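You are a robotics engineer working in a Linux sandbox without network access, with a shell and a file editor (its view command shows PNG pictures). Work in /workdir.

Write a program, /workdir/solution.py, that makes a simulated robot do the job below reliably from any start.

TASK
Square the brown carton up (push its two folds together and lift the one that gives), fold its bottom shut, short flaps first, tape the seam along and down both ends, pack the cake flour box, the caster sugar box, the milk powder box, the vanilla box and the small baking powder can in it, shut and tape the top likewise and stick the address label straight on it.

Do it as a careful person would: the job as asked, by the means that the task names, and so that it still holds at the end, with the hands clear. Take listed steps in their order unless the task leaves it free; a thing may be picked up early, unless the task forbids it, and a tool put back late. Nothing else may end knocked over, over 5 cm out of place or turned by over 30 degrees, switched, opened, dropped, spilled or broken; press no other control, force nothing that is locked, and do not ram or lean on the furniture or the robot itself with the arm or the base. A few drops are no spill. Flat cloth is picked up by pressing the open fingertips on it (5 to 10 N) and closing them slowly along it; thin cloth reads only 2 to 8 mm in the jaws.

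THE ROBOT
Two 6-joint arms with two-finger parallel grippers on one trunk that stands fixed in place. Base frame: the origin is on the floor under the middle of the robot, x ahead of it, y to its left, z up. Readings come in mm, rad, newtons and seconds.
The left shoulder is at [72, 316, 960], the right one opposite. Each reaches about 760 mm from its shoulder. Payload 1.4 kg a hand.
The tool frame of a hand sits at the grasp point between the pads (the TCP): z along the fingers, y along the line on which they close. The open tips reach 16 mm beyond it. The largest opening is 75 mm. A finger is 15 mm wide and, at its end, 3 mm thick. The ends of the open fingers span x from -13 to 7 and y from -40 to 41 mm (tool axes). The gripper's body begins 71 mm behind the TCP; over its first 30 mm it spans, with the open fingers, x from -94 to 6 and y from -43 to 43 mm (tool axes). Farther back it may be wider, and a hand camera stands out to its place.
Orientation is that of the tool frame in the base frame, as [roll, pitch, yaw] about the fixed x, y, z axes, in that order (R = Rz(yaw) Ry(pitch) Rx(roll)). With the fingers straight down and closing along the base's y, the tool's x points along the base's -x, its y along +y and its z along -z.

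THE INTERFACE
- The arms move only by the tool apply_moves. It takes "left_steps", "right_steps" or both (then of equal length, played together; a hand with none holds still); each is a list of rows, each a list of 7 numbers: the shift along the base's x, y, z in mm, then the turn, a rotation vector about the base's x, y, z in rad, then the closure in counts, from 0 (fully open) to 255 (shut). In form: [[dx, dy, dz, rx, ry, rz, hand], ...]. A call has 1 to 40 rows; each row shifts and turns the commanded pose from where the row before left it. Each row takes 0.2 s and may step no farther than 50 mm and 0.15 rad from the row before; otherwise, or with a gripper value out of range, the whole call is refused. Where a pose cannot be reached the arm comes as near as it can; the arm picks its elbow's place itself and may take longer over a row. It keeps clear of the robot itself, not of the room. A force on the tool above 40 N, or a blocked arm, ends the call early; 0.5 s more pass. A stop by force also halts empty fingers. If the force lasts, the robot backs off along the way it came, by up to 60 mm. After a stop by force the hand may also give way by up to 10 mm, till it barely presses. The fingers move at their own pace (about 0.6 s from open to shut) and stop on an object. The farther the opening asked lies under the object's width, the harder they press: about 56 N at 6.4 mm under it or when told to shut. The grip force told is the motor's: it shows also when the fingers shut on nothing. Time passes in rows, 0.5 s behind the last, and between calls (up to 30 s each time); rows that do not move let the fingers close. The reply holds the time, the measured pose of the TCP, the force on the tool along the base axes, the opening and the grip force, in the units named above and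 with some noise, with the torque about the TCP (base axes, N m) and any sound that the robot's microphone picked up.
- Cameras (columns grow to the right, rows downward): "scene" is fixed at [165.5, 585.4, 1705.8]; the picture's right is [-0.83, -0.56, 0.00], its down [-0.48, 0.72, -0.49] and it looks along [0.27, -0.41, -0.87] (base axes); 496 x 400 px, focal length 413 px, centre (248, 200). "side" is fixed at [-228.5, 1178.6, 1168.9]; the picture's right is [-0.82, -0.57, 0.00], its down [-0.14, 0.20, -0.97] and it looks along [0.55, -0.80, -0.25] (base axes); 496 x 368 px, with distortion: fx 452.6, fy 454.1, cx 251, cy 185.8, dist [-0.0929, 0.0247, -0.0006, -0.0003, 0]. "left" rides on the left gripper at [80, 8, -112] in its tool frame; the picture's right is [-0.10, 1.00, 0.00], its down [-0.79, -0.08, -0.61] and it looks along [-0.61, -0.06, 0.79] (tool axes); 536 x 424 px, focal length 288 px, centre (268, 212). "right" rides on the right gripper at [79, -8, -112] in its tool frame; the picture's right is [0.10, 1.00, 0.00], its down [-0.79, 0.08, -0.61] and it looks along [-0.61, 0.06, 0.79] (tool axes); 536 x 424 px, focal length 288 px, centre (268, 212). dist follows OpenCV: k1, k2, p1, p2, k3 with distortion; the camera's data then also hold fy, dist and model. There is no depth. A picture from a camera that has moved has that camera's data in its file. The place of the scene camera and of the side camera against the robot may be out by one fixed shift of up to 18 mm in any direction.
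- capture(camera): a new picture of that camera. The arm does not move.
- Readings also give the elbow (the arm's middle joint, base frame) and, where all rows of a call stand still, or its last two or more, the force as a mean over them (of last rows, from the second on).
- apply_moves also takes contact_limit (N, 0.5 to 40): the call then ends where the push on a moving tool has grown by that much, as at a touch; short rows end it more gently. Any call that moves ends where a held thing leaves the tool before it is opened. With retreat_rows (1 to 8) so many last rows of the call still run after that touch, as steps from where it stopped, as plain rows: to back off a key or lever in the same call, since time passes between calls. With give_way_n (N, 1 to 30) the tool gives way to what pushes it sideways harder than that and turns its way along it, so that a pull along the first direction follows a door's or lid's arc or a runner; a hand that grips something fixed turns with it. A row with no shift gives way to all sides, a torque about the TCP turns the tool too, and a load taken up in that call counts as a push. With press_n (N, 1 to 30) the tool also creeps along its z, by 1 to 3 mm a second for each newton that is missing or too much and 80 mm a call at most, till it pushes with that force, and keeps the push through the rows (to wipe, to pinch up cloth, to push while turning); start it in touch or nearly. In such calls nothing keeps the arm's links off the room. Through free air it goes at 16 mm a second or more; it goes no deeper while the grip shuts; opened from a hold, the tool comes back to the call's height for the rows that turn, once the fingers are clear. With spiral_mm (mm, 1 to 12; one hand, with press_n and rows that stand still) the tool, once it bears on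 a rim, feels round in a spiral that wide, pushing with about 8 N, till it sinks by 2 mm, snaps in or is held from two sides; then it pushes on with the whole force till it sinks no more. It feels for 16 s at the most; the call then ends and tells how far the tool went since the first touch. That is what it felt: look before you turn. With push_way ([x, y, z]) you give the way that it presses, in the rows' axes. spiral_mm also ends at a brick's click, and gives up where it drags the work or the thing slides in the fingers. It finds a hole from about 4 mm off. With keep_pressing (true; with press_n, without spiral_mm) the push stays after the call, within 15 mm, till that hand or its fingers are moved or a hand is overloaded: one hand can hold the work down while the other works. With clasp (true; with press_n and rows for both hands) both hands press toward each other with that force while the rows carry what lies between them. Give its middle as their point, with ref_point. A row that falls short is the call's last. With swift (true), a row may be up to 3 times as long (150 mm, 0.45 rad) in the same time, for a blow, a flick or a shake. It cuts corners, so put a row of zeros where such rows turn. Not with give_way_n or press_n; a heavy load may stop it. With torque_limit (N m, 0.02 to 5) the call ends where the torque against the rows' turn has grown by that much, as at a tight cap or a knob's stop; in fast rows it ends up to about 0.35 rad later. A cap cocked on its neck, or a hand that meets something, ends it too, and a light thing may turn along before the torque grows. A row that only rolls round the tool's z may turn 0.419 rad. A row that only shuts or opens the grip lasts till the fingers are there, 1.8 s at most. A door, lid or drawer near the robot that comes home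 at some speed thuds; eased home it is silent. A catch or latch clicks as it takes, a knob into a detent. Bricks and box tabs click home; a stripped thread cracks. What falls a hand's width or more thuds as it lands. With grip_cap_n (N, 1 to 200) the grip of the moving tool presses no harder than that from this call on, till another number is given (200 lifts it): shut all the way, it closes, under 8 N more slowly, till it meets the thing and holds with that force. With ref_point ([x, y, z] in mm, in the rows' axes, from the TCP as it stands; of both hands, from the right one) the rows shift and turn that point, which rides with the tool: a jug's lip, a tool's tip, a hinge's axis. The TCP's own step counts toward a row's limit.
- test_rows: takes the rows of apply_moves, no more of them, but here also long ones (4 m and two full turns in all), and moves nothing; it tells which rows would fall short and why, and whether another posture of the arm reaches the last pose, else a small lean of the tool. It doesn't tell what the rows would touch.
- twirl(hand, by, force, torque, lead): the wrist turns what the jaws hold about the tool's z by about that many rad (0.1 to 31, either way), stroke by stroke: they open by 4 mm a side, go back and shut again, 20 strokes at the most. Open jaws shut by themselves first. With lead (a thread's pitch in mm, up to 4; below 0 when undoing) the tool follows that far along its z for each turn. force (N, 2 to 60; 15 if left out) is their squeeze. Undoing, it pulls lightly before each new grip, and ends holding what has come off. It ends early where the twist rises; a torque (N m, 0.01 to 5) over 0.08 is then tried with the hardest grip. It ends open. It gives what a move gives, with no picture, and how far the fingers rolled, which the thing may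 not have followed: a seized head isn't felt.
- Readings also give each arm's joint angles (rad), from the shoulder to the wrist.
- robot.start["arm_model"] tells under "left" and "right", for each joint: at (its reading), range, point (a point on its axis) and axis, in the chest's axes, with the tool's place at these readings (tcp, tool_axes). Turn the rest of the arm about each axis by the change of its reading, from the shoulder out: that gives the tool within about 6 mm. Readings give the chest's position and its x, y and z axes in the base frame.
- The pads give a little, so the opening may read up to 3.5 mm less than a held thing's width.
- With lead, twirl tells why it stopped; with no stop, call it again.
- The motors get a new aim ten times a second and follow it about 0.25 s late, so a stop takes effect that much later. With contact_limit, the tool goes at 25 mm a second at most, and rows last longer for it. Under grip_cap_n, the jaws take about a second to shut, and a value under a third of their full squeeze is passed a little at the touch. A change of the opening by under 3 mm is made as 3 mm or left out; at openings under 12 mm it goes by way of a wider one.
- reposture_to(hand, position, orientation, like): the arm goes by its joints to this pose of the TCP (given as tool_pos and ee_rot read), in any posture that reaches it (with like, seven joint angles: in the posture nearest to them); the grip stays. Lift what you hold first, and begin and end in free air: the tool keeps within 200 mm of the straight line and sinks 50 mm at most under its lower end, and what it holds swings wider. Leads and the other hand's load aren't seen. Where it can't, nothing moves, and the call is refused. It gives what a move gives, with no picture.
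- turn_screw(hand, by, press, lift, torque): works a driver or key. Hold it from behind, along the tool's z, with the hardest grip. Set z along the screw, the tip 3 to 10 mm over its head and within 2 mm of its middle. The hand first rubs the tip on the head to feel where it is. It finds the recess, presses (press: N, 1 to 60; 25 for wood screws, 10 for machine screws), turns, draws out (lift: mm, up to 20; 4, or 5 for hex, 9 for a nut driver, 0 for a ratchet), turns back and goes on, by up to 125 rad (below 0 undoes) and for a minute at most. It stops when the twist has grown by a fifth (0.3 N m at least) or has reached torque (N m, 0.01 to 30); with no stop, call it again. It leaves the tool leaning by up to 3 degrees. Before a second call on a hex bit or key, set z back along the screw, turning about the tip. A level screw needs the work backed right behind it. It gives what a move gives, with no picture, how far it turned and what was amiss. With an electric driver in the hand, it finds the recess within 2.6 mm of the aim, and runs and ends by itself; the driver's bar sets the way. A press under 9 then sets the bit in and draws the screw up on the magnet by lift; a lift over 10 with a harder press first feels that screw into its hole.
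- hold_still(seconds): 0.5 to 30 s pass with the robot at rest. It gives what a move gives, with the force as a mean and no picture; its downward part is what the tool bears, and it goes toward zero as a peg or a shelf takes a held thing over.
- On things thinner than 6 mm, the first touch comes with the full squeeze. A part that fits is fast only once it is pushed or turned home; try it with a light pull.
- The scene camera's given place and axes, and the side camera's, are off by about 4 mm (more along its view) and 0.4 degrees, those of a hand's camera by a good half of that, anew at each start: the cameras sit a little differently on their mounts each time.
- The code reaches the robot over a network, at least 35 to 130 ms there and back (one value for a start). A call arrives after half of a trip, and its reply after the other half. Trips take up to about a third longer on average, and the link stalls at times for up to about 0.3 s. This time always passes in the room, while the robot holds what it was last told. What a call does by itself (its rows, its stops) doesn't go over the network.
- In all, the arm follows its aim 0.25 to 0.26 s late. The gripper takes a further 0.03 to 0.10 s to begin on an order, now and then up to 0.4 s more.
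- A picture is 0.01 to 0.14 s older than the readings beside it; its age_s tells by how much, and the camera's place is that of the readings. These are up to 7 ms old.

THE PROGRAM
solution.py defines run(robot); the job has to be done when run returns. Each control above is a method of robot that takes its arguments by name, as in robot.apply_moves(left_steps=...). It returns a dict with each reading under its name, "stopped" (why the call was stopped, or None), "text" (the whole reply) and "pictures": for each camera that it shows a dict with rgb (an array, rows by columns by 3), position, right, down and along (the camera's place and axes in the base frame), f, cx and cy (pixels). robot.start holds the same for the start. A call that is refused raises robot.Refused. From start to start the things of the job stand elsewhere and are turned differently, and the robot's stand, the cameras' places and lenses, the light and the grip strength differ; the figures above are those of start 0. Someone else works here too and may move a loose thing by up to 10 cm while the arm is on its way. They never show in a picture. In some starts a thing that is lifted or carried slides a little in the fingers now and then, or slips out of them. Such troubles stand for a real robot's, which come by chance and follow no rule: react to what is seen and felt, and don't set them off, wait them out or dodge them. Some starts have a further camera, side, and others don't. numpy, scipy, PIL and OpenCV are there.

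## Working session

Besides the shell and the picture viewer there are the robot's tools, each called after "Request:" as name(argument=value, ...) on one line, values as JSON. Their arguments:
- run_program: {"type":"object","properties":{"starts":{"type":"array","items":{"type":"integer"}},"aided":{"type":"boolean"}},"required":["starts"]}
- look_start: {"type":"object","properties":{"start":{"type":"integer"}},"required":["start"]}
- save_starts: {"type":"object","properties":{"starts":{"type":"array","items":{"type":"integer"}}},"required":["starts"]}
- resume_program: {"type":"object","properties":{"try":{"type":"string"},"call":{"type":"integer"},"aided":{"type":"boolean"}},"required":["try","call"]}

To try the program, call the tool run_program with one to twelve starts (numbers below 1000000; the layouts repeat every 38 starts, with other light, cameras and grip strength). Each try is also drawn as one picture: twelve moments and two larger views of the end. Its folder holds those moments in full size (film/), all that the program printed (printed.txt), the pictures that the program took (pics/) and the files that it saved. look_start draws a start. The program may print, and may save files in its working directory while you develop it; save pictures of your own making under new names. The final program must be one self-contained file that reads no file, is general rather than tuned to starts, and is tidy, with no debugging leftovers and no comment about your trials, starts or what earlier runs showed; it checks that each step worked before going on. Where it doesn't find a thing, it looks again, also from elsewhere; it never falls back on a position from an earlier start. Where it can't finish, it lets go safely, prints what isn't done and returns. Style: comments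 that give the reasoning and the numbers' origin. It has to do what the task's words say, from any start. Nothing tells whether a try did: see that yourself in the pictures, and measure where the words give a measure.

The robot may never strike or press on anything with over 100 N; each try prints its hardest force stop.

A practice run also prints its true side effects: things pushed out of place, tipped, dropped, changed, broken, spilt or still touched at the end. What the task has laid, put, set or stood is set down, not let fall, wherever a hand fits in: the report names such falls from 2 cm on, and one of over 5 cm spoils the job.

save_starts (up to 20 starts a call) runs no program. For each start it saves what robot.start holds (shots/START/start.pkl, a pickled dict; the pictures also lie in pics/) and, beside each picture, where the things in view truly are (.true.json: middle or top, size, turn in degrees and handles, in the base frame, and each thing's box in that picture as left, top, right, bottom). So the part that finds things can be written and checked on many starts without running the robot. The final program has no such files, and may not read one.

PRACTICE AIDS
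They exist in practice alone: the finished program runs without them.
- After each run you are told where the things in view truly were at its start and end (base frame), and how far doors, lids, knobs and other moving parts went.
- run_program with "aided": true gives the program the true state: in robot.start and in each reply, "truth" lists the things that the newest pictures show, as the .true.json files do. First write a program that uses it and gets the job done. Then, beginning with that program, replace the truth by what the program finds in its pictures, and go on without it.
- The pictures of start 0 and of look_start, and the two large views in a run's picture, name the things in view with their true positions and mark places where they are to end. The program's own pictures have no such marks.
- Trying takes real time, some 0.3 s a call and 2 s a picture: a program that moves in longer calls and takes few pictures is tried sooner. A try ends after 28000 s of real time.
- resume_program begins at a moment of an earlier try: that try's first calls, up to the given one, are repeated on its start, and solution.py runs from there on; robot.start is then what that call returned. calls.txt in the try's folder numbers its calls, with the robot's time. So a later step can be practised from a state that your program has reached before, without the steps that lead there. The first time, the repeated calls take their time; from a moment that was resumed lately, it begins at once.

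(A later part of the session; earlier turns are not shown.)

```bash
cd /workdir && cat src/g_job.py src/h_erect.py
```

```text
# ----------------------------------------------------------------------------------------------
# The job's footing: what is known of the things, where to look from, and where the work is easiest.
# ----------------------------------------------------------------------------------------------
CARTON, TAPE_GUN, ADDRESS, LABEL_FEEDER = "carton", "tape gun", "address label", "label feeder"
PARKED = {hand: (vec(330, 470 * s, 990), pointing(20, 10 * s)) for hand, s in SIDE.items()}
SURE = 0.45      # a merit above what chance gives
EASY = 10.0      # a margin (see Job.ease) that leaves nothing to wish for
ENOUGH = 3.0     # and one that will do
# Changes to a viewpoint that is out of reach: swing round the target, height (degrees), distance, roll.
VIEW_CHANGES = sorted(product((0, 15, -15, 35, -35), (45, 55, 35, 65), (0, -50, 60, -110), (0, 30, -30)),
                      key=lambda c: abs(c[0]) + abs(c[1] - 45) + abs(c[2]) / 5 + abs(c[3]) / 3)


class Work:
    """Key poses of a piece of work, as stages {hand: pose}, for each of its choices; earlier ones are preferred.

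    A stage may name the carton as it then stands, for the hands' bodies to clear. touches names what the fingers may touch.
    """

    def __init__(self, stages, *choices, touches=(), width=8.0):
        self.stages, self.choices, self.touches, self.width = stages, list(product(*choices)), touches, width


class Job(Robot):
    def __init__(self, link):
        super().__init__(link)
        self.things = {}
        self.table_edge = None
        self.gun_home = None     # where the tape gun lay at first
        self.gun_rest = None     # and where it lies between the strips
        self.rigid, self.packed = False, []
        self.hold = None         # the pose, in tool axes, of the gun or the label in the right hand

    carton = property(lambda self: self.things[CARTON])

    def note(self, name, thing):
        self.things[name], self.room.things[name] = thing, thing.boxes()

    def forget(self, name):
        del self.room.things[name]
        return self.things.pop(name)

    def viewpoint(self, hand, target, swing, far, others):
        """A free pose that has the target 20 degrees off the fingers, in the middle of the picture's clear part."""
        bearing = azimuth(vec(60, 300 * SIDE[hand], 0) - target) + 14 + swing
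        for more_swing, height, farther, roll in VIEW_CHANGES:
            way = rot(Z, bearing + more_swing) @ vec(cosd(height), 0, sind(height))
            pose = with_point(target + (far + farther) * way, frame(-way, x=-Z) @ rot(Z, roll) @ rot(Y, 20), vec(80, 8 * SIDE[hand], -112))
            if self.arm[hand].room(pose) > 0.08 and self.room.clearance(arm_balls(hand, joints_for(hand, *pose)[0], 0), others) > 35:
                return pose
        raise Trouble(f"the {hand} camera finds no place to look from")

    def pictures(self, target, hands, swing=0.0, far=400.0):
        goals = {hand: PARKED[hand] for hand in SIDE if self.arm[hand].held is None}
        others = None
        for hand in hands:
            self.arm[hand].grip, goals[hand] = SHUT, self.viewpoint(hand, target, swing, far, others)
            others = self.arm[hand].balls(joints_for(hand, *goals[hand])[0])
        self.travel(goals)
        self.grip({hand: SHUT for hand in hands}, wait=1)
        return [self.look(hand) for hand in hands]

    def locate(self, name, *guesses, hands=SIDE):
        """Find a thing where it is expected; failing that, in any of the guessed states round there, from more sides."""
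        guesses = guesses or (self.things[name],)
        self.note(name, guesses[0])
        hands, others, views = [hand for hand in hands if self.arm[hand].held is None], bulk_of(self.things, name), []
        for swing, far in ((0, 400), (-35, 480), (35, 480)):
            views += self.pictures(guesses[0].p + 20 * Z, hands, swing, far)
            thing, sure = found(guesses[0], views, others, grid(36, 36, 6), range(-12, 13, 3))
            if sure < SURE:
                thing, sure = max((found(guess, views, others, grid(130, 130, 8), range(-48, 49, 4)) for guess in guesses),
                                  key=lambda fit: fit[1])
            if sure >= SURE:
                self.note(name, thing)
                return thing
        raise Trouble(f"the {name} is not to be seen")

    def confirm(self, name, *hands):
        """A last look from close by: someone may have moved the thing while the hands were on their way."""
        others = bulk_of(self.things, name)
        thing, views = fitted(self.things[name], (2, 2, 2, 0, 0, 1), [self.look(hand) for hand in hands], others)
        if merit(thing, views, others) < 0.25:
            raise Trouble(f"the {name} is not where it was")

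    def confirm_hold(self):
        self.look(RIGHT)

    def approach(self, goals, name=CARTON, still=()):
        """Go to the poses from which a step begins; an idle hand keeps out of the way."""
        self.travel({**PARKED, **goals})
        hands = [hand for hand in goals if hand not in still]
        self.settle(*hands, tries=2)
        self.confirm(name, *hands)

    def ease(self, stages, touches=(), width=8.0, floor=-np.inf):
        """The least margin at these stages: in mm to the things, and in hundredths of a radian to the joints' ends."""
        postures = [{hand: joints_for(hand, *stage[hand][:2], self.arm[hand].offset) for hand in SIDE if hand in stage} for stage in stages]
        least, boxes = min(100 * room for posture in postures for _, room in posture.values()), self.room.boxes((CARTON, *touches))
        for stage, posture in zip(stages, postures):
            if least <= floor:
                break
            arms = [arm_balls(hand, q, width) for hand, (q, _) in posture.items()]
            balls = np.vstack(arms)
            least = min(least, gaps(balls, boxes).min())
            if len(arms) == 2:
                least = min(least, apartness(*arms) - 20)    # the robot itself keeps its arms some 20 mm apart
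            if CARTON in stage:
                # The balls enclose the bodies generously, and a flap gives way.
                least = min(least, gaps(balls[balls[:, 3] > 0], stage[CARTON].boxes()).min() + 8)
        return least

    def best_choice(self, work, thing, floor=-np.inf):
        best = floor, work.choices[0]
        for choice in work.choices:
            ease = self.ease(work.stages(thing, *choice), work.touches, work.width, best[0])
            best = max(best, (ease, choice), key=lambda pair: pair[0])
            if ease >= EASY:
                break
        return best

    def choose(self, work, thing=None):
        ease, choice = self.best_choice(work, thing or self.carton)
        if ease < -ENOUGH:
            raise Trouble("the hands have no room for the next step")
        return choice

    def suits(self, works, carton):
        return all(self.best_choice(work, carton, 0)[0] >= ENOUGH for work in works)

    def best_place(self, works, places):
        """Of (carton, cost) pairs, the carton that leaves these works the widest margins."""
        best, chosen = np.exp(ENOUGH / 4), None
        for carton, cost in sorted(places, key=lambda place: place[1]):
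            for work in works:
                if cost < best:
                    cost += np.exp(-min(self.best_choice(work, carton, -4 * np.log(best - cost))[0], 2 * EASY) / 4)
            if cost < best - 1e-6:
                best, chosen = cost, carton
        if chosen is None:
            raise Trouble("there is no place on the table where the arms can do the next steps")
        return chosen

    def standing_place(self, works, carton, headings=range(95, 131, 5)):
        """The best place for the erect carton, all on the table and with room to turn (its corners lie 138 mm out)."""
        places = []
        for x, y in product(range(370, 491, 12), range(-100, 181, 20)):
            gap = self.room.clearance(np.array([[x, y, TABLE + 4, 138]]), but=(CARTON, "table"))
            for heading in headings:
                inside = x - LONG / 2 * abs(cosd(heading)) - WIDE / 2 * sind(heading) - self.table_edge
                way = np.linalg.norm(carton.p[:2] - (x, y)) + 2 * abs(heading - azimuth(carton.along))
                places.append((carton.put(x, y, heading), np.exp(-gap / 8) + np.exp(-(inside + 15) / 8) + way / 3000))
        return self.best_place(works, places)

    def withdraw(self):
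        """Let go of any flap, and back off whichever way is the freest."""
        self.relax()
        for hand, arm in self.arm.items():
            if self.room.clearance(arm.balls()) < 25:
                if arm.held is None:
                    self.grip({hand: jaws(arm.width + 20 * (arm.grip == SHUT and arm.width > 1))})
                back = -arm.aim[1][:, 2]
                ways = [shifted(arm.aim, far * unit(way)) for far in (70, 40, 15) for way in (back, back + Z, Z)]
                self.lead(hand, max(ways, key=lambda pose: min(self.room.clearance(arm.balls(joints_for(hand, *pose)[0])),
                                                               1000 * arm.room(pose))), speed=60)

    def attempt(self, what, step, look_again, done=lambda: False, tries=3):
        """Do a step, which raises Trouble unless it sees its result; after trouble, back off, look and try again."""
        for _ in range(tries):
            try:
                return step()
            except Trouble as trouble:
                print(f"While trying to {what}: {trouble}.")
                self.withdraw()
                look_again()
                if done():
                    return None
        raise Trouble(f"could not {what}")


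def require(good, otherwise):
    if not good:
        raise Trouble(otherwise)


def look_round(job):
    """Calibrate the arms, and find all things on the table."""
    calibration = survey(job)
    seen_by = {hand: [view for view in calibration.views if view.hand == hand] for hand in SIDE}
    middle = [view for view in calibration.views if abs(view.p[1]) < 260]

    heights = {}

    def search(name, thing, views, shifts, turns, least=SURE):
        views, others, heights[name] = list(views), bulk_of(job.things, name), thing.p[2]
        for swing in (0, -40, 40, None):
            guess, sure = found(thing, views, others, shifts, turns)
            if sure >= least:
                return job.note(name, guess)
            require(swing is not None, f"the {name} is not to be seen")
            views += job.pictures(guess.p if swing else thing.p, [LEFT if thing.p[1] > 0 else RIGHT], swing, 480)

    search("leaflet", LEAFLET, middle, grid(160, 180, 8), range(-27, 28, 3))
    search(CARTON, flat_carton(), middle, grid(160, 200, 8), range(-36, 37, 3))
    search("board", BOARD, seen_by[RIGHT], grid(130, 130, 8), range(-24, 25, 3), 0.38)
    for name in (FLOUR, SUGAR, MILK, VANILLA):
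        search(name, GOODS[name], seen_by[LEFT], grid(260, 260, 8), range(0, 180, 10))
    calibration.refine(job.things, heights)
    for arm in job.arm.values():
        arm.aim = arm.pose()
    for name, thing in job.things.items():
        job.note(name, thing)
    search(CAN, GOODS[CAN], seen_by[LEFT], grid(260, 260, 4), [0])
    search("tray", TRAY, seen_by[LEFT], grid(170, 170, 8), range(0, 180, 4))
    board = job.things["board"]
    for name, thing in ((TAPE_GUN, GUN), (ADDRESS, LABEL), (LABEL_FEEDER, FEEDER)):
        search(name, thing.at(vec(*board.p[:2], thing.p[2]), board.R), seen_by[RIGHT], grid(130, 130, 6), range(-12, 13, 3))
    job.gun_home = job.things[TAPE_GUN]

    # The table reaches at least as far as the things on it do, but for a corner that may overhang.
    nearest = min(box.corners()[:, 0].min() for name in (CARTON, "board", "tray") for box in job.things[name].boxes()) + 20
    views = job.pictures(vec(nearest - 50, 0, TABLE), [LEFT], -70, 460) + job.pictures(vec(nearest - 50, 0, TABLE), [RIGHT], 42, 460)
    edge, sure = found(TABLE_EDGE.at(vec(nearest - 70, 0, TABLE), np.eye(3)), views, bulk_of(job.things, None), grid(80, 0, 4), (-2, 0, 2))
    job.table_edge = edge.p[0] if sure >= SURE else nearest
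# ----------------------------------------------------------------------------------------------
# From the flat carton to one that stands square with its bottom up.
# ----------------------------------------------------------------------------------------------
# A fold opens only if it is pushed at its hinge, between the two layers. With the hands leant in by
# 35 degrees, the upper corner of the fingertips is there when the lower one is on the table: at the
# left fold with shut jaws, at the right one, which hovers 5 mm, with the jaws 7 mm open.
FOLD_JAWS = {LEFT: 0, RIGHT: 7}
FOLD_TIP = {hand: TOE - s * (3 + FOLD_JAWS[hand] / 2) * Y for hand, s in SIDE.items()}
CREEP = 10    # seconds in which a crease that is held gives all that it will; it then keeps 0.6 of its angle


def fold_push(carton, hand, p):
    return with_point(p, rot(carton.away, -SIDE[hand] * 35) @ pointing(33, azimuth(carton.away)), FOLD_TIP[hand])


def lying(carton, skew):
    """The carton risen to this skew, with its near wall still where it lies on the table."""
    risen = carton.but(skew=skew)
    return risen.at(risen.p + carton.wall(NEAR)[0] - risen.wall(NEAR)[0], risen.R)


def fold(carton, hand, offset):
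    """A point on the left or right fold, so far from its middle away from the robot."""
    return carton.wall(NEAR if hand == LEFT else FAR)[0] + SIDE[hand] * LONG / 2 * carton.along + offset * carton.away


def roof_press(carton, skew, tilt, height):
    """The left fingertip on the wall that is uppermost, 70 mm from the right fold."""
    p = fold(lying(carton, skew), RIGHT, 0) + 70 * carton.along + (CARD + height) * Z
    return with_point(p, leaning(LEFT, carton.along, 18, tilt), TOE + 3 * Y)


SQUARE = Work(lambda carton, offset: [{hand: fold_push(carton, hand, fold(lying(carton, skew), hand, offset) + SIDE[hand] * gap * carton.along)
                                       for hand in SIDE} for skew, gap in ((carton.skew, 6), (45, 0), (100, 0))],
              (-25, -10, -38), touches=("table",))
OVERFOLD = Work(lambda carton, tilt: [{LEFT: roof_press(carton, skew, tilt, height)} for skew, height in ((95, 40), (138, 0))], (12, 22, 32))


def open_folds(job):
    """Push the folds together, and lead the right one up along its arc."""
    carton, (offset,) = job.carton, job.choose(SQUARE)
    along, flat = carton.along, carton.skew < 8

    def tip(hand):
        return job.arm[hand].point(FOLD_TIP[hand])

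    def span():
        return np.linalg.norm(tip(LEFT) - tip(RIGHT))

    def go(left, *rights, force=0.0, speed=60):
        for hand, arm in job.arm.items():
            arm.push, arm.touch = -SIDE[hand] * force * unit(left - rights[-1]), FOLD_TIP[hand]
        job.lead_both(*({LEFT: fold_push(carton, LEFT, left), RIGHT: fold_push(carton, RIGHT, p)} for p in rights), speed=speed, wait=1)

    left, right = fold(carton, LEFT, offset) + 5 * along, fold(carton, RIGHT, offset) - 7 * along - 1.3 * Z
    # The fingertips' corners are blunt: in touch with both folds they read 6 mm less than the folds lie apart.
    chord = np.linalg.norm(fold(carton, LEFT, 0) - fold(carton, RIGHT, 0)) - 6
    for hand, arm in job.arm.items():
        arm.grip = jaws(FOLD_JAWS[hand])
    job.approach({LEFT: fold_push(carton, LEFT, left + 60 * Z), RIGHT: fold_push(carton, RIGHT, right + 60 * Z)})
    go(left + 18 * Z, right + 18 * Z)
    job.settle(*SIDE, tries=2)
    # Touching the table tells its height better than pictures do. The left hand stays on it as a stop.
    go(left - 4 * Z, right - 4 * Z * flat, speed=40)
    left, right[2] = tip(LEFT), tip(RIGHT)[2]
    right += along * ((left - right) @ along - np.sqrt(chord ** 2 - (right - left)[2] ** 2))
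    # The right one slides along the table, pressing less and less till its rubber slips.
    for beyond, rise in ((6, -2), (11, -1), (16, 0), (19, 2), (19, 4)):
        job.lead(RIGHT, fold_push(carton, RIGHT, right + beyond * along + rise * Z), speed=30, wait=1)
        if span() < chord + 2:
            break
    left, right = tip(LEFT), vec(*tip(RIGHT)[:2], right[2])
    for force, sink in ((4, 3), (9, 2)) if flat else ():
        go(left - 3 * Z, right - sink * Z, force=force)
        require(abs(span() - chord) < 8, "the fingers are not on the folds")
    left, right, closed = tip(LEFT), tip(RIGHT), span()
    hinge = right - WIDE * (Z * sind(carton.skew) - along * cosd(carton.skew))
    skew = carton.skew
    # Nearly flat, the folds take 20 N, for want of leverage; then less and less.
    for goal, force in ((4, 15), (9, 20), (24, 16), (45, 6), (70, 3), (100, 3)):
        if goal > skew:
            angles = np.linspace(skew, goal, 2 + int((goal - skew) / 12))[1:]
            go(left - 2 * Z, *(hinge + WIDE * (Z * sind(angle) - along * cosd(angle)) for angle in angles), force=force)
            skew = goal
            if flat and goal <= 24:
                require(span() > closed - 20, "a finger slipped off its fold")
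                require(goal < 24 or span() < closed - 4, "the fold did not give")
    carton = lying(carton, 100)
    job.note(CARTON, carton.at(carton.p + along * ((tip(RIGHT) - fold(carton, RIGHT, 0)) @ along), carton.R))


def square_up(job):
    """Open the carton, and bend it on to its stop at 135 degrees, from where it springs back to square."""
    arrange_flat(job)
    (tilt,) = job.choose(OVERFOLD)
    open_folds(job)
    carton, left, right = job.carton, job.arm[LEFT], job.arm[RIGHT]
    left.push = 0 * Z
    job.shift(LEFT, 15 * carton.along + 25 * Z)
    job.travel({LEFT: roof_press(carton, 100, tilt, 30)}, wait=1)
    job.settle(LEFT, tries=1)
    job.lead(LEFT, roof_press(carton, 100, tilt, -6), speed=50, wait=1)
    right.push = 0 * Z
    job.lead(RIGHT, shifted(right.aim, -25 * carton.along), shifted(right.aim, 40 * Z - 70 * carton.along))
    job.lead(LEFT, *(roof_press(carton, skew, tilt, -5.5) for skew in np.linspace(105, 138, 6)), speed=60, wait=1)
    job.pause(CREEP + 2)
    job.lead(LEFT, *(roof_press(carton, skew, tilt, height) for skew, height in
                     ((130, -4), (122, -3), (115, -3), (108, -2), (101, -1), (95, 0), (95, 40))), speed=70)
    require(is_square(find_lying(job, 92)), "the carton sprang back out of square")


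def is_square(carton):
    return abs(carton.skew - 90) < 10


def find_lying(job, skew):
    return job.locate(CARTON, *(lying(job.carton, guess) for guess in (skew, 2, 20, 40, 60, 78, 92, 108)))


def raising(carton, goal, lean, aside, bend):
    """Stages that stand the lying carton up at the goal, pinched by the flap that is its roof.

    The hand cannot lie level so near the robot: it begins steeper by bend degrees, and the flap bends that much.
    """
    stages, turn = [], azimuth(goal.along) - azimuth(carton.along)
    for pitch, share, gap in ((0, 0, 0), (11, 0, 0), (22, 0, 0), (38, 0, 2), (55, 0.15, 10), (72, 0.5, 18), (90, 1, 22), (90, 1, 3)):
        state = carton.at(carton.p + share * (goal.p - carton.p), rot(Z, share * turn) @ rot(carton.along, pitch) @ carton.R).resting(gap)
        stages.append({LEFT: flap_pinch(state, FAR, None, lean, aside, 59, max(bend - pitch, 0)), CARTON: state})
    return stages


PINCHES = [(lean, aside, bend) for bend in (22, 34) for aside in (-20, -65, 20) for lean in (34, 20, 48)]
PICK_UP = Work(lambda carton, pinch: [{LEFT: shifted(flap_pinch(lying(carton, 90), FAR, 0, *pinch[:2], 59, pinch[2]), by * carton.R[:, 2])}
                                      for by in (0, 45)], PINCHES)


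def set_down(pinches):
    return Work(lambda carton, pinch: [{LEFT: backed(flap_pinch(carton, FAR, 0, *pinch, 59), by), CARTON: carton} for by in (0, 50)],
                dict.fromkeys(pinch[:2] for pinch in pinches))


def upright(carton):
    """The lying carton as it will be when it stands on its top flaps."""
    return Carton(carton.p, np.column_stack([carton.along, -carton.away, Z])).resting()


def stand_up(job):
    carton = job.carton
    pinches = [pinch for pinch in PINCHES if job.ease(PICK_UP.stages(carton, pinch)) > ENOUGH] or job.choose(PICK_UP)
    goal = job.standing_place([set_down(pinches), *SHUTTING, *TAPING], upright(carton))
    stages = raising(carton, goal, *job.choose(Work(lambda state, pinch: raising(state, goal, *pinch), pinches))[0])
    first, *way, last = (stage[LEFT] for stage in stages)
    job.arm[LEFT].grip = jaws(44)
    job.approach({LEFT: shifted(first, 45 * carton.R[:, 2])})
    job.lead(LEFT, first, speed=70, wait=1)
    job.arm[LEFT].grip = SHUT
    job.lead(LEFT, *(shifted(first, height * Z) for height in (0, 4, 10, 16)), *way[:2], speed=80, wait=1)
    job.note(CARTON, stages[-1][CARTON].resting())
    job.lead(LEFT, *way[2:], speed=100, wait=2)
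    # Hanging by one flap, the carton sags by 9 degrees: it lands with the hand turned that much the other way.
    crease, level = stages[-1][CARTON].flap(FAR)[0], rot(goal.along, -9)
    job.lead(LEFT, (crease + level @ (last[0] - crease), level @ last[1]), shifted(last, -4 * Z), speed=30, wait=2)
    job.grip({LEFT: jaws(40)}, wait=3)
    job.lead(LEFT, backed(last, 50))
    job.locate(CARTON)


def flat_press(carton, hand, tilt, height):
    p = carton.p * [1, 1, 0] + SIDE[hand] * 110 * carton.along - 15 * carton.away + (TABLE + 8 + height) * Z
    return touching(p, Z, leaning(hand, carton.along, 25, tilt))


DRAG = Work(lambda carton, tilt: [{hand: flat_press(carton, hand, tilt, height) for hand in SIDE} for height in (0, 40)],
            (20, 32, 44), touches=("table",))


def arrange_flat(job):
    """Where the fingers have no room beside the folds, drag the flat carton by two fingertips to where they have."""
    carton, works = job.carton, [SQUARE, OVERFOLD, PICK_UP]
    if job.suits(works, carton):
        return
    rim = np.array([(x, y, 0, 0.0) for x, y in product(np.linspace(-185, 185, 13), np.linspace(-125, 125, 9)) if abs(x) > 180 or abs(y) > 120])

    def gap(state):
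        axes = np.column_stack([state.along, -state.away, Z])
        return job.room.clearance(carried(rim, vec(*state.p[:2], TABLE + 4), axes), but=(CARTON, "table"))

    places, heading = [], azimuth(carton.along)
    for dx, dy, turn in product(range(-75, 76, 15), range(-60, 61, 12), range(-28, 29, 7)):
        state = carton.put(carton.p[0] + dx, carton.p[1] + dy, heading + turn)
        if gap(state) > 4 and gap(carton.put(*(state.p + carton.p)[:2] / 2, heading + turn / 2)) > min(4, gap(carton)) - 2:
            places.append((state, (np.hypot(dx, dy) + 2 * abs(turn)) / 1500 + np.exp((job.table_edge + 100 - state.p[0]) / 8)))
    goal = job.best_place(works, places)
    (tilt,) = job.choose(Work(lambda state, tilt: DRAG.stages(state, tilt) + DRAG.stages(goal, tilt), (20, 32, 44), touches=("table",)))

    def stage(state, height, force):
        # The card slides on the table at 0.3 of the load; the rubber tips hold on it at more.
        drag = 0.3 * force * (state is goal) * (goal.p - carton.p) / (np.linalg.norm(goal.p - carton.p) + 10)
        return {hand: (*flat_press(state, hand, tilt, height), drag - force * Z) for hand in SIDE}

    for arm in job.arm.values():
        arm.grip, arm.touch = SHUT, TIP
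    job.approach({hand: flat_press(carton, hand, tilt, 40) for hand in SIDE})
    job.lead_both(stage(carton, 0, 0), stage(carton, -3, 3), speed=40, wait=1)
    job.lead_both(stage(goal, -3, 3), speed=40, wait=2)
    job.catch_up()
    job.relax()
    job.lead_both({hand: shifted(arm.aim, 40 * Z) for hand, arm in job.arm.items()}, speed=80)
    job.note(CARTON, goal)
    find_lying(job, carton.skew)
```

```bash
cd /workdir && cat src/i_shut.py src/j_tape.py
```

```text
# ----------------------------------------------------------------------------------------------
# Folding an end shut. Each flap is creased beyond its place and held, since it springs back.
# ----------------------------------------------------------------------------------------------
SHORT_TILTS = {LEFT: (22, 10, 34), RIGHT: (26, 36, 46)}
SHORT_FLAP = {hand: Work(lambda carton, tilt, hand=hand: [{hand: short_flap_push(carton, hand, angle, tilt)} for angle in (-10, 45, 90, 120, 160)],
                         SHORT_TILTS[hand]) for hand in SIDE}
FLAT_ENOUGH = 84    # a long flap jams against the side of a short one that stands up more than this


def fold_short_flaps(job, deep):
    """Both at once, so that the pushes cancel and the light carton stays where it is."""
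    carton = job.carton
    tilts = {hand: job.choose(SHORT_FLAP[hand])[0] for hand in SIDE}

    def stage(angles, gap=0.0):
        return {hand: short_flap_push(carton, hand, angle, tilts[hand], gap) for hand, angle in zip(SIDE, np.broadcast_to(angles, 2))}

    first = [carton.flaps[UP, hand] for hand in SIDE]
    for arm in job.arm.values():
        arm.grip = SHUT
    job.approach(stage(first, 22))
    job.lead_both(*map(stage, np.linspace(first, [deep, deep], 10)), speed=90, wait=2)
    job.pause(CREEP)
    rest = 0.55 * deep
    job.lead_both(*map(stage, np.linspace(deep, rest - 10, 5)[1:]), stage(rest - 10, 30), speed=90)
    carton = job.locate(CARTON, carton.folded(left=rest, right=rest))
    require(min(carton.flaps[UP, hand] for hand in SIDE) > 52, "a short flap is not folded")


def end_pinch(carton, wall, angle):
    """The left jaws round a long flap's end: turned about the seam, they bend it without pushing the carton."""
    return flap_pinch(carton, wall, angle, 76 if wall == NEAR else 79, 98, 55)


# The far flap cannot go as far as the near one, for the hand would meet that.
CREASED_TO = {NEAR: (74, 70, 66), FAR: (54, 50, 46)}
CREASE = {wall: Work(lambda carton, angle, wall=wall: [{LEFT: backed(end_pinch(carton, wall, share * angle), by)}
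                                                       for share, by in ((0, 50), (0, 0), (0.6, 50), (0.5, 0), (1, 0))],
                     CREASED_TO[wall]) for wall in (NEAR, FAR)}


def short_flap_hold(carton, twist, lean, height):
    """The right hand's sloping side across both short flaps, out of the near flap's way."""
    return sole_down(carton.top + 31 * carton.away + height * Z, rot(Z, twist) @ carton.away, lean)


HOLD_SHORT_FLAPS = Work(lambda carton, lean, twist: [{RIGHT: short_flap_hold(carton, twist, lean, height)} for height in (-6, 80)],
                        (10, 15), (88, 80, 96))


def crease(job, wall):
    carton, arm, (most,) = job.carton, job.arm[LEFT], job.choose(CREASE[wall])
    first, rest = carton.flaps[UP, wall], 0.58 * most
    goals = {LEFT: backed(end_pinch(carton, wall, first), 48)}
    # Over the goods the short flaps cannot be creased enough to stay down: the right hand holds them.
    hold = max(carton.flaps[UP, NEAR], carton.flaps[UP, FAR]) < 20 and min(carton.flaps[UP, hand] for hand in SIDE) < FLAT_ENOUGH
    if hold:
        lean, twist = job.choose(HOLD_SHORT_FLAPS)
        job.arm[RIGHT].grip, job.arm[RIGHT].touch = SHUT, SOLE
        job.approach({RIGHT: short_flap_hold(carton, twist, lean, 62)})
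        job.lead(RIGHT, short_flap_hold(carton, twist, lean, 35), (*short_flap_hold(carton, twist, lean, -6), -4 * Z), speed=60, wait=1)
        job.note(CARTON, carton.folded(left=90, right=90))
        goals[RIGHT] = job.arm[RIGHT].aim
    arm.grip, arm.touch = jaws(32), 0 * Z
    job.approach(goals, still=(RIGHT,))
    job.lead(LEFT, end_pinch(carton, wall, first), speed=70, wait=1)
    job.grip({LEFT: SHUT}, wait=5)
    require(1 < arm.width < 6, "the fingers missed the flap")
    # Pressing down with 5 N keeps the carton on the table.
    angles = np.linspace(first, most, 9)
    job.lead(LEFT, *((*end_pinch(carton, wall, angle), -5 * Z) for angle in angles[:5]), speed=60, wait=int(hold))
    if hold:
        job.lead(RIGHT, (*short_flap_hold(carton, twist, lean, 10), 0 * Z), short_flap_hold(carton, twist, lean, 80), speed=100)
        job.travel({RIGHT: PARKED[RIGHT]})
    job.lead(LEFT, *(end_pinch(carton, wall, angle) for angle in angles[5:]), speed=60, wait=1)
    job.pause(CREEP / 2)
    job.lead(LEFT, end_pinch(carton, wall, (most + rest) / 2), (*end_pinch(carton, wall, rest), 0 * Z), speed=70)
    job.grip({LEFT: jaws(30)}, wait=3)
    job.lead(LEFT, backed(end_pinch(carton, wall, rest), 50))
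    job.locate(CARTON, job.carton.folded(**{wall: 0.5 * most}))
    require(creased(job.carton, wall), "the flap did not keep its crease")


def creased(carton, wall):
    return carton.flaps[UP, wall] > (28 if wall == NEAR else 16)


def long_flap_press(carton, twist, height, aside=0.0):
    """The left hand's sloping side across the edges of both long flaps."""
    return sole_down(carton.top + 55 * carton.along + aside * carton.away + height * Z, rot(Z, twist) @ carton.away, 15)


FLATTEN = Work(lambda carton, twist: [{LEFT: long_flap_press(carton, twist, height)} for height in (0, 90)], (15, 5, 25))


def flatten(job):
    """Press both long flaps right down, so that they spring back no farther than the jaws can span."""
    carton, arm, (twist,) = job.carton, job.arm[LEFT], job.choose(FLATTEN)
    near, far = carton.flaps[UP, NEAR], carton.flaps[UP, FAR]
    first, second = FLAP * cosd(min(near, far)), FLAP * cosd(max(near, far))
    # The hand follows the arc of the edge that it meets first; else friction would drag the carton along.
    aside = FLAP * (sind(near) - sind(far))
    arm.grip, arm.touch = SHUT, SOLE
    job.approach({LEFT: long_flap_press(carton, twist, first + 22, aside)})
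    job.lead(LEFT, (*long_flap_press(carton, twist, first - 6, aside), -Z), speed=40, wait=1)
    job.lead(LEFT, *((*long_flap_press(carton, twist, height), -force * Z)
                     for height, force in ((second - 8, 8), (min(36, second - 16), 13), (0, 13))), speed=25, wait=1)
    job.pause(CREEP)
    job.lead(LEFT, *((*long_flap_press(carton, twist, height), -force * Z) for height, force in ((25, 3), (45, 0), (75, 0))), speed=70)
    job.locate(CARTON, carton.folded(near=50, far=50, left=88, right=88))
    require(flattened(job.carton), "the long flaps stand up too far")


def flattened(carton):
    return min(carton.flaps[UP, NEAR], carton.flaps[UP, FAR]) > 41


SHUTTING = [*SHORT_FLAP.values(), *CREASE.values(), FLATTEN]


def fold_shut(job, deep):
    """Short flaps first, bent in to deep degrees, then the long ones."""
    def look_again():
        job.locate(CARTON)

    job.attempt("fold the short flaps", lambda: fold_short_flaps(job, deep), look_again)
    for wall in (NEAR, FAR):
        job.attempt("fold a long flap", lambda: crease(job, wall), look_again, lambda: creased(job.carton, wall))
    job.attempt("press the long flaps down", lambda: flatten(job), look_again, lambda: flattened(job.carton))
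# ----------------------------------------------------------------------------------------------
# Taping. The left hand holds the carton while the gun comes up the right end and along the seam.
# The left end is out of the gun's reach, so the carton is turned round for a second strip.
# ----------------------------------------------------------------------------------------------
GUN_WEIGHT = 4.3    # N, as the arm reads it; it acts 10 mm ahead of the gun's middle
GUN_BALLS = np.vstack([rod(HANDLE - 62 * X, HANDLE + 58 * X, 16, 6), rod(ROLL, ROLL, 60, 1), rod((100, -30, 0), (100, -30, 0), 32, 1),
                       rod(ROLLER - 16 * Z, ROLLER + 16 * Z, 14, 3)])
GUN_JAWS = 50


def grip_gun(job, grasp):
    arm = job.arm[RIGHT]
    arm.grip = jaws(GUN_JAWS)
    job.approach({RIGHT: shifted(grasp, 70 * Z)}, TAPE_GUN)
    job.lead(RIGHT, shifted(grasp, 30 * Z), wait=1)
    job.settle(RIGHT, tries=2)
    job.lead(RIGHT, grasp, speed=80, wait=1)
    job.grip({RIGHT: SHUT}, wait=5)
    require(18 < arm.width < 25, "the fingers missed the gun's handle")


def release_gun(job, gun):
    job.grip({RIGHT: jaws(GUN_JAWS)}, wait=3)
    job.arm[RIGHT].held = None
    job.shift(RIGHT, 80 * Z)
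    return job.locate(TAPE_GUN, gun, hands=[RIGHT])


def gun_slide(gun, goal):
    """The gun's places on its way to the goal, turning about the roll."""
    turn, start, end = azimuth(gun.R.T @ goal.R[:, 0]), gun.p + gun.R @ ROLL, goal.p + goal.R @ ROLL
    places = [(start + share * (end - start), rot(Z, share * turn) @ gun.R) for share in np.linspace(0, 1, 7)]
    return [gun.at(roll - R @ ROLL, R) for roll, R in places]


def slide_gun(job, goal):
    gun = job.things[TAPE_GUN]
    grip_gun(job, gun_pivot_grasp(gun))
    job.lead(RIGHT, *map(gun_pivot_grasp, gun_slide(gun, goal)[1:]), speed=80, wait=2)
    require(gun_lies_at(release_gun(job, goal), goal), "the gun did not come along")


def gun_lies_at(gun, goal):
    return np.linalg.norm((gun.p - goal.p)[:2]) < 18 and abs(azimuth(gun.R.T @ goal.R[:, 0])) < 8


def ready_gun(job):
    """As the gun lies, the wrist cannot take it the way round that taping needs: turn it, and well out of the carton's way."""
    gun, board, feeder = job.things[TAPE_GUN], job.things["board"], job.things[LABEL_FEEDER].boxes()
    places = []
    for turn, ahead, right in product(range(-30, -76, -5), range(-30, 61, 15), range(0, 81, 10)):
        R = rot(Z, turn) @ gun.R
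        goal = gun.at(gun.p + gun.R @ (ROLL + vec(ahead, -right, 0)) - R @ ROLL, R)
        way = np.vstack([carried(GUN_BALLS, place.p, place.R) for place in gun_slide(gun, goal)[2:]])
        on_board = np.abs((goal.p + R @ ROLLER - board.p) @ board.R)[:2] < (165, 135)
        if on_board.all() and gaps(way, feeder)[0] > 6:
            places.append((goal, (80 - right) / 300 - turn / 1000))
    grasps = Work(lambda goal: [{RIGHT: shifted(grasp(goal), height * Z)} for grasp in (gun_grasp, gun_pivot_grasp) for height in (0, 75)],
                  touches=(TAPE_GUN, "board", "table"), width=GUN_JAWS)
    job.gun_rest = job.best_place([grasps], places)
    slide_gun(job, job.gun_rest)


def have_gun(job, hold):
    arm, job.hold = job.arm[RIGHT], hold
    arm.load, arm.touch, arm.held = (GUN_WEIGHT, hold[0] + hold[1] @ (10 * X)), hold[0] + hold[1] @ ROLLER, carried(GUN_BALLS, *hold)


def take_gun(job):
    grip_gun(job, gun_grasp(job.things[TAPE_GUN]))
    have_gun(job, hold_of(job.forget(TAPE_GUN), job.arm[RIGHT].pose()))
    job.shift(RIGHT, 70 * Z, speed=60, wait=2)
    job.confirm_hold()


def put_gun_down(job):
    arm, pose = job.arm[RIGHT], holding(job.gun_rest, job.hold)
    job.travel({RIGHT: shifted(pose, 70 * Z)})
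    job.lead(RIGHT, shifted(pose, 14 * Z), wait=1)
    job.settle(RIGHT, tries=2)
    job.lead(RIGHT, shifted(pose, -2 * Z), speed=40, wait=1)
    arm.load = 0.0, 0 * Z
    job.lead(RIGHT, pose, speed=40, wait=1)
    release_gun(job, job.gun_rest)


STRADDLE = Work(lambda carton, lean: [{LEFT: astride(carton, height, lean)} for height in (0, 70)], (35, 42))
# The roller's way, as (along the seam, over the top, rake): to the end wall, up it, and round the corner in
# the air, since it would leap off the corner; then onto the top, along it, and up till the tape is cut.
TO_WALL, ON_WALL, UP_WALL = (-150, -52, -35), (-125, -52, -35), (-125, -27, -35)
ROUND_CORNER = (-127, -24, -35), (-138, -4, -30), (-132, 22, -15), (-100, 24, 5)
STRIP_END = 50
STRIP = Work(lambda carton: [{RIGHT: gun_grasp(gun_on(carton, *place))} for place in
                             (TO_WALL, UP_WALL, *ROUND_CORNER[2:], (STRIP_END, 10, 10), (STRIP_END - 12, 112, -20))], touches=(TAPE_GUN,))
TAPING = [STRADDLE, STRIP]


def hold_shut(job):
    """A fingertip on each long flap, 55 mm from its crease; the jaws close as the flaps go down."""
    carton, arm, (lean,) = job.carton, job.arm[LEFT], job.choose(STRADDLE)
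    rest = min((carton.flaps[UP, NEAR] + carton.flaps[UP, FAR]) / 2, 80)

    def stage(angle, force, above=0.0):
        return (*astride(carton, 55 * cosd(angle) + CARD * (sind(angle) - 1) + above, lean), -force * Z,
                jaws(2 * (FLAP - 55 * sind(angle) + CARD * cosd(angle))))

    arm.grip, arm.touch = OPEN, TOE
    job.approach({LEFT: stage(rest, 0, 34)[:2], RIGHT: job.arm[RIGHT].aim}, still=(RIGHT,))
    job.lead(LEFT, stage(rest, 0), speed=60, wait=1)
    job.lead(LEFT, *(stage(rest + share * (90 - rest), 14 * share * sind(rest + share * (90 - rest))) for share in np.linspace(0.2, 1, 5)),
             stage(90, 17), speed=30, wait=2)
    job.note(CARTON, carton.folded(near=90, far=90, left=90, right=90))
    require(arm.point(TOE)[2] < carton.top[2] + 7, "the long flaps did not go down")


def run_strip(job):
    carton, left, right = job.carton, job.arm[LEFT], job.arm[RIGHT]
    aside = 0.0

    def roller(place, inward=0.0, down=0.0):
        return *holding(gun_on(carton, *place, aside), job.hold), inward * carton.along - down * Z

    def braced(force):
        return *left.aim, -17 * Z - force * carton.along

    job.travel({RIGHT: roller(TO_WALL)[:2]})
    job.settle(RIGHT, tries=2)
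    # The tape takes on a wall from 4.5 N and on the top from 3 N.
    job.follow({RIGHT: [roller(ON_WALL), roller(ON_WALL, 6)], LEFT: [braced(0), braced(3)]}, speed=40, wait=2)
    job.lead(RIGHT, roller(UP_WALL, 6, -0.5), speed=40, wait=1)
    job.follow({RIGHT: [roller(place) for place in ROUND_CORNER], LEFT: [braced(0)] * 4}, speed=60, wait=1)
    job.settle(RIGHT, tries=1)
    job.lead(RIGHT, roller((-100, 6, 5)), speed=40, wait=1)
    job.lead(RIGHT, roller((-100, 10, 5), 0, 5), speed=40, wait=1)
    for along in (-60, -15, STRIP_END):
        if along == STRIP_END:
            # By now the tape holds the flaps, and the left hand is in the gun's way.
            job.lead(LEFT, (*left.aim, 0 * Z), shifted(left.aim, 40 * (Z + carton.along)), speed=100)
            job.travel({LEFT: PARKED[LEFT]})
        aside -= 0.7 * (right.point(right.touch) - carton.top) @ carton.away
        job.lead(RIGHT, roller((along, 10, 10), 1, 5), speed=60, wait=1)
    job.lead(RIGHT, *(roller(place) for place in ((STRIP_END, 12, 10), (STRIP_END, 46, 0), (STRIP_END - 12, 112, -20))), speed=100, wait=1)


def tape_right_half(job):
    arrange(job, TAPING)
    job.attempt("take the tape gun", lambda: take_gun(job), lambda: job.locate(TAPE_GUN, hands=[RIGHT]))
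    try:
        hold_shut(job)
        run_strip(job)
    except Trouble:
        job.withdraw()
        raise
    finally:
        put_gun_down(job)
    job.locate(CARTON)
    require(min(job.carton.flaps[UP, NEAR], job.carton.flaps[UP, FAR]) > 82, "the tape does not hold the flaps")


def tape_seam(job, next_works):
    def look_again():
        job.locate(CARTON)

    job.attempt("tape the seam", lambda: tape_right_half(job), look_again)
    turn_carton(job, job.standing_place(TAPING + next_works, job.carton), 180)
    job.attempt("tape the seam's other half", lambda: tape_right_half(job), look_again)
```

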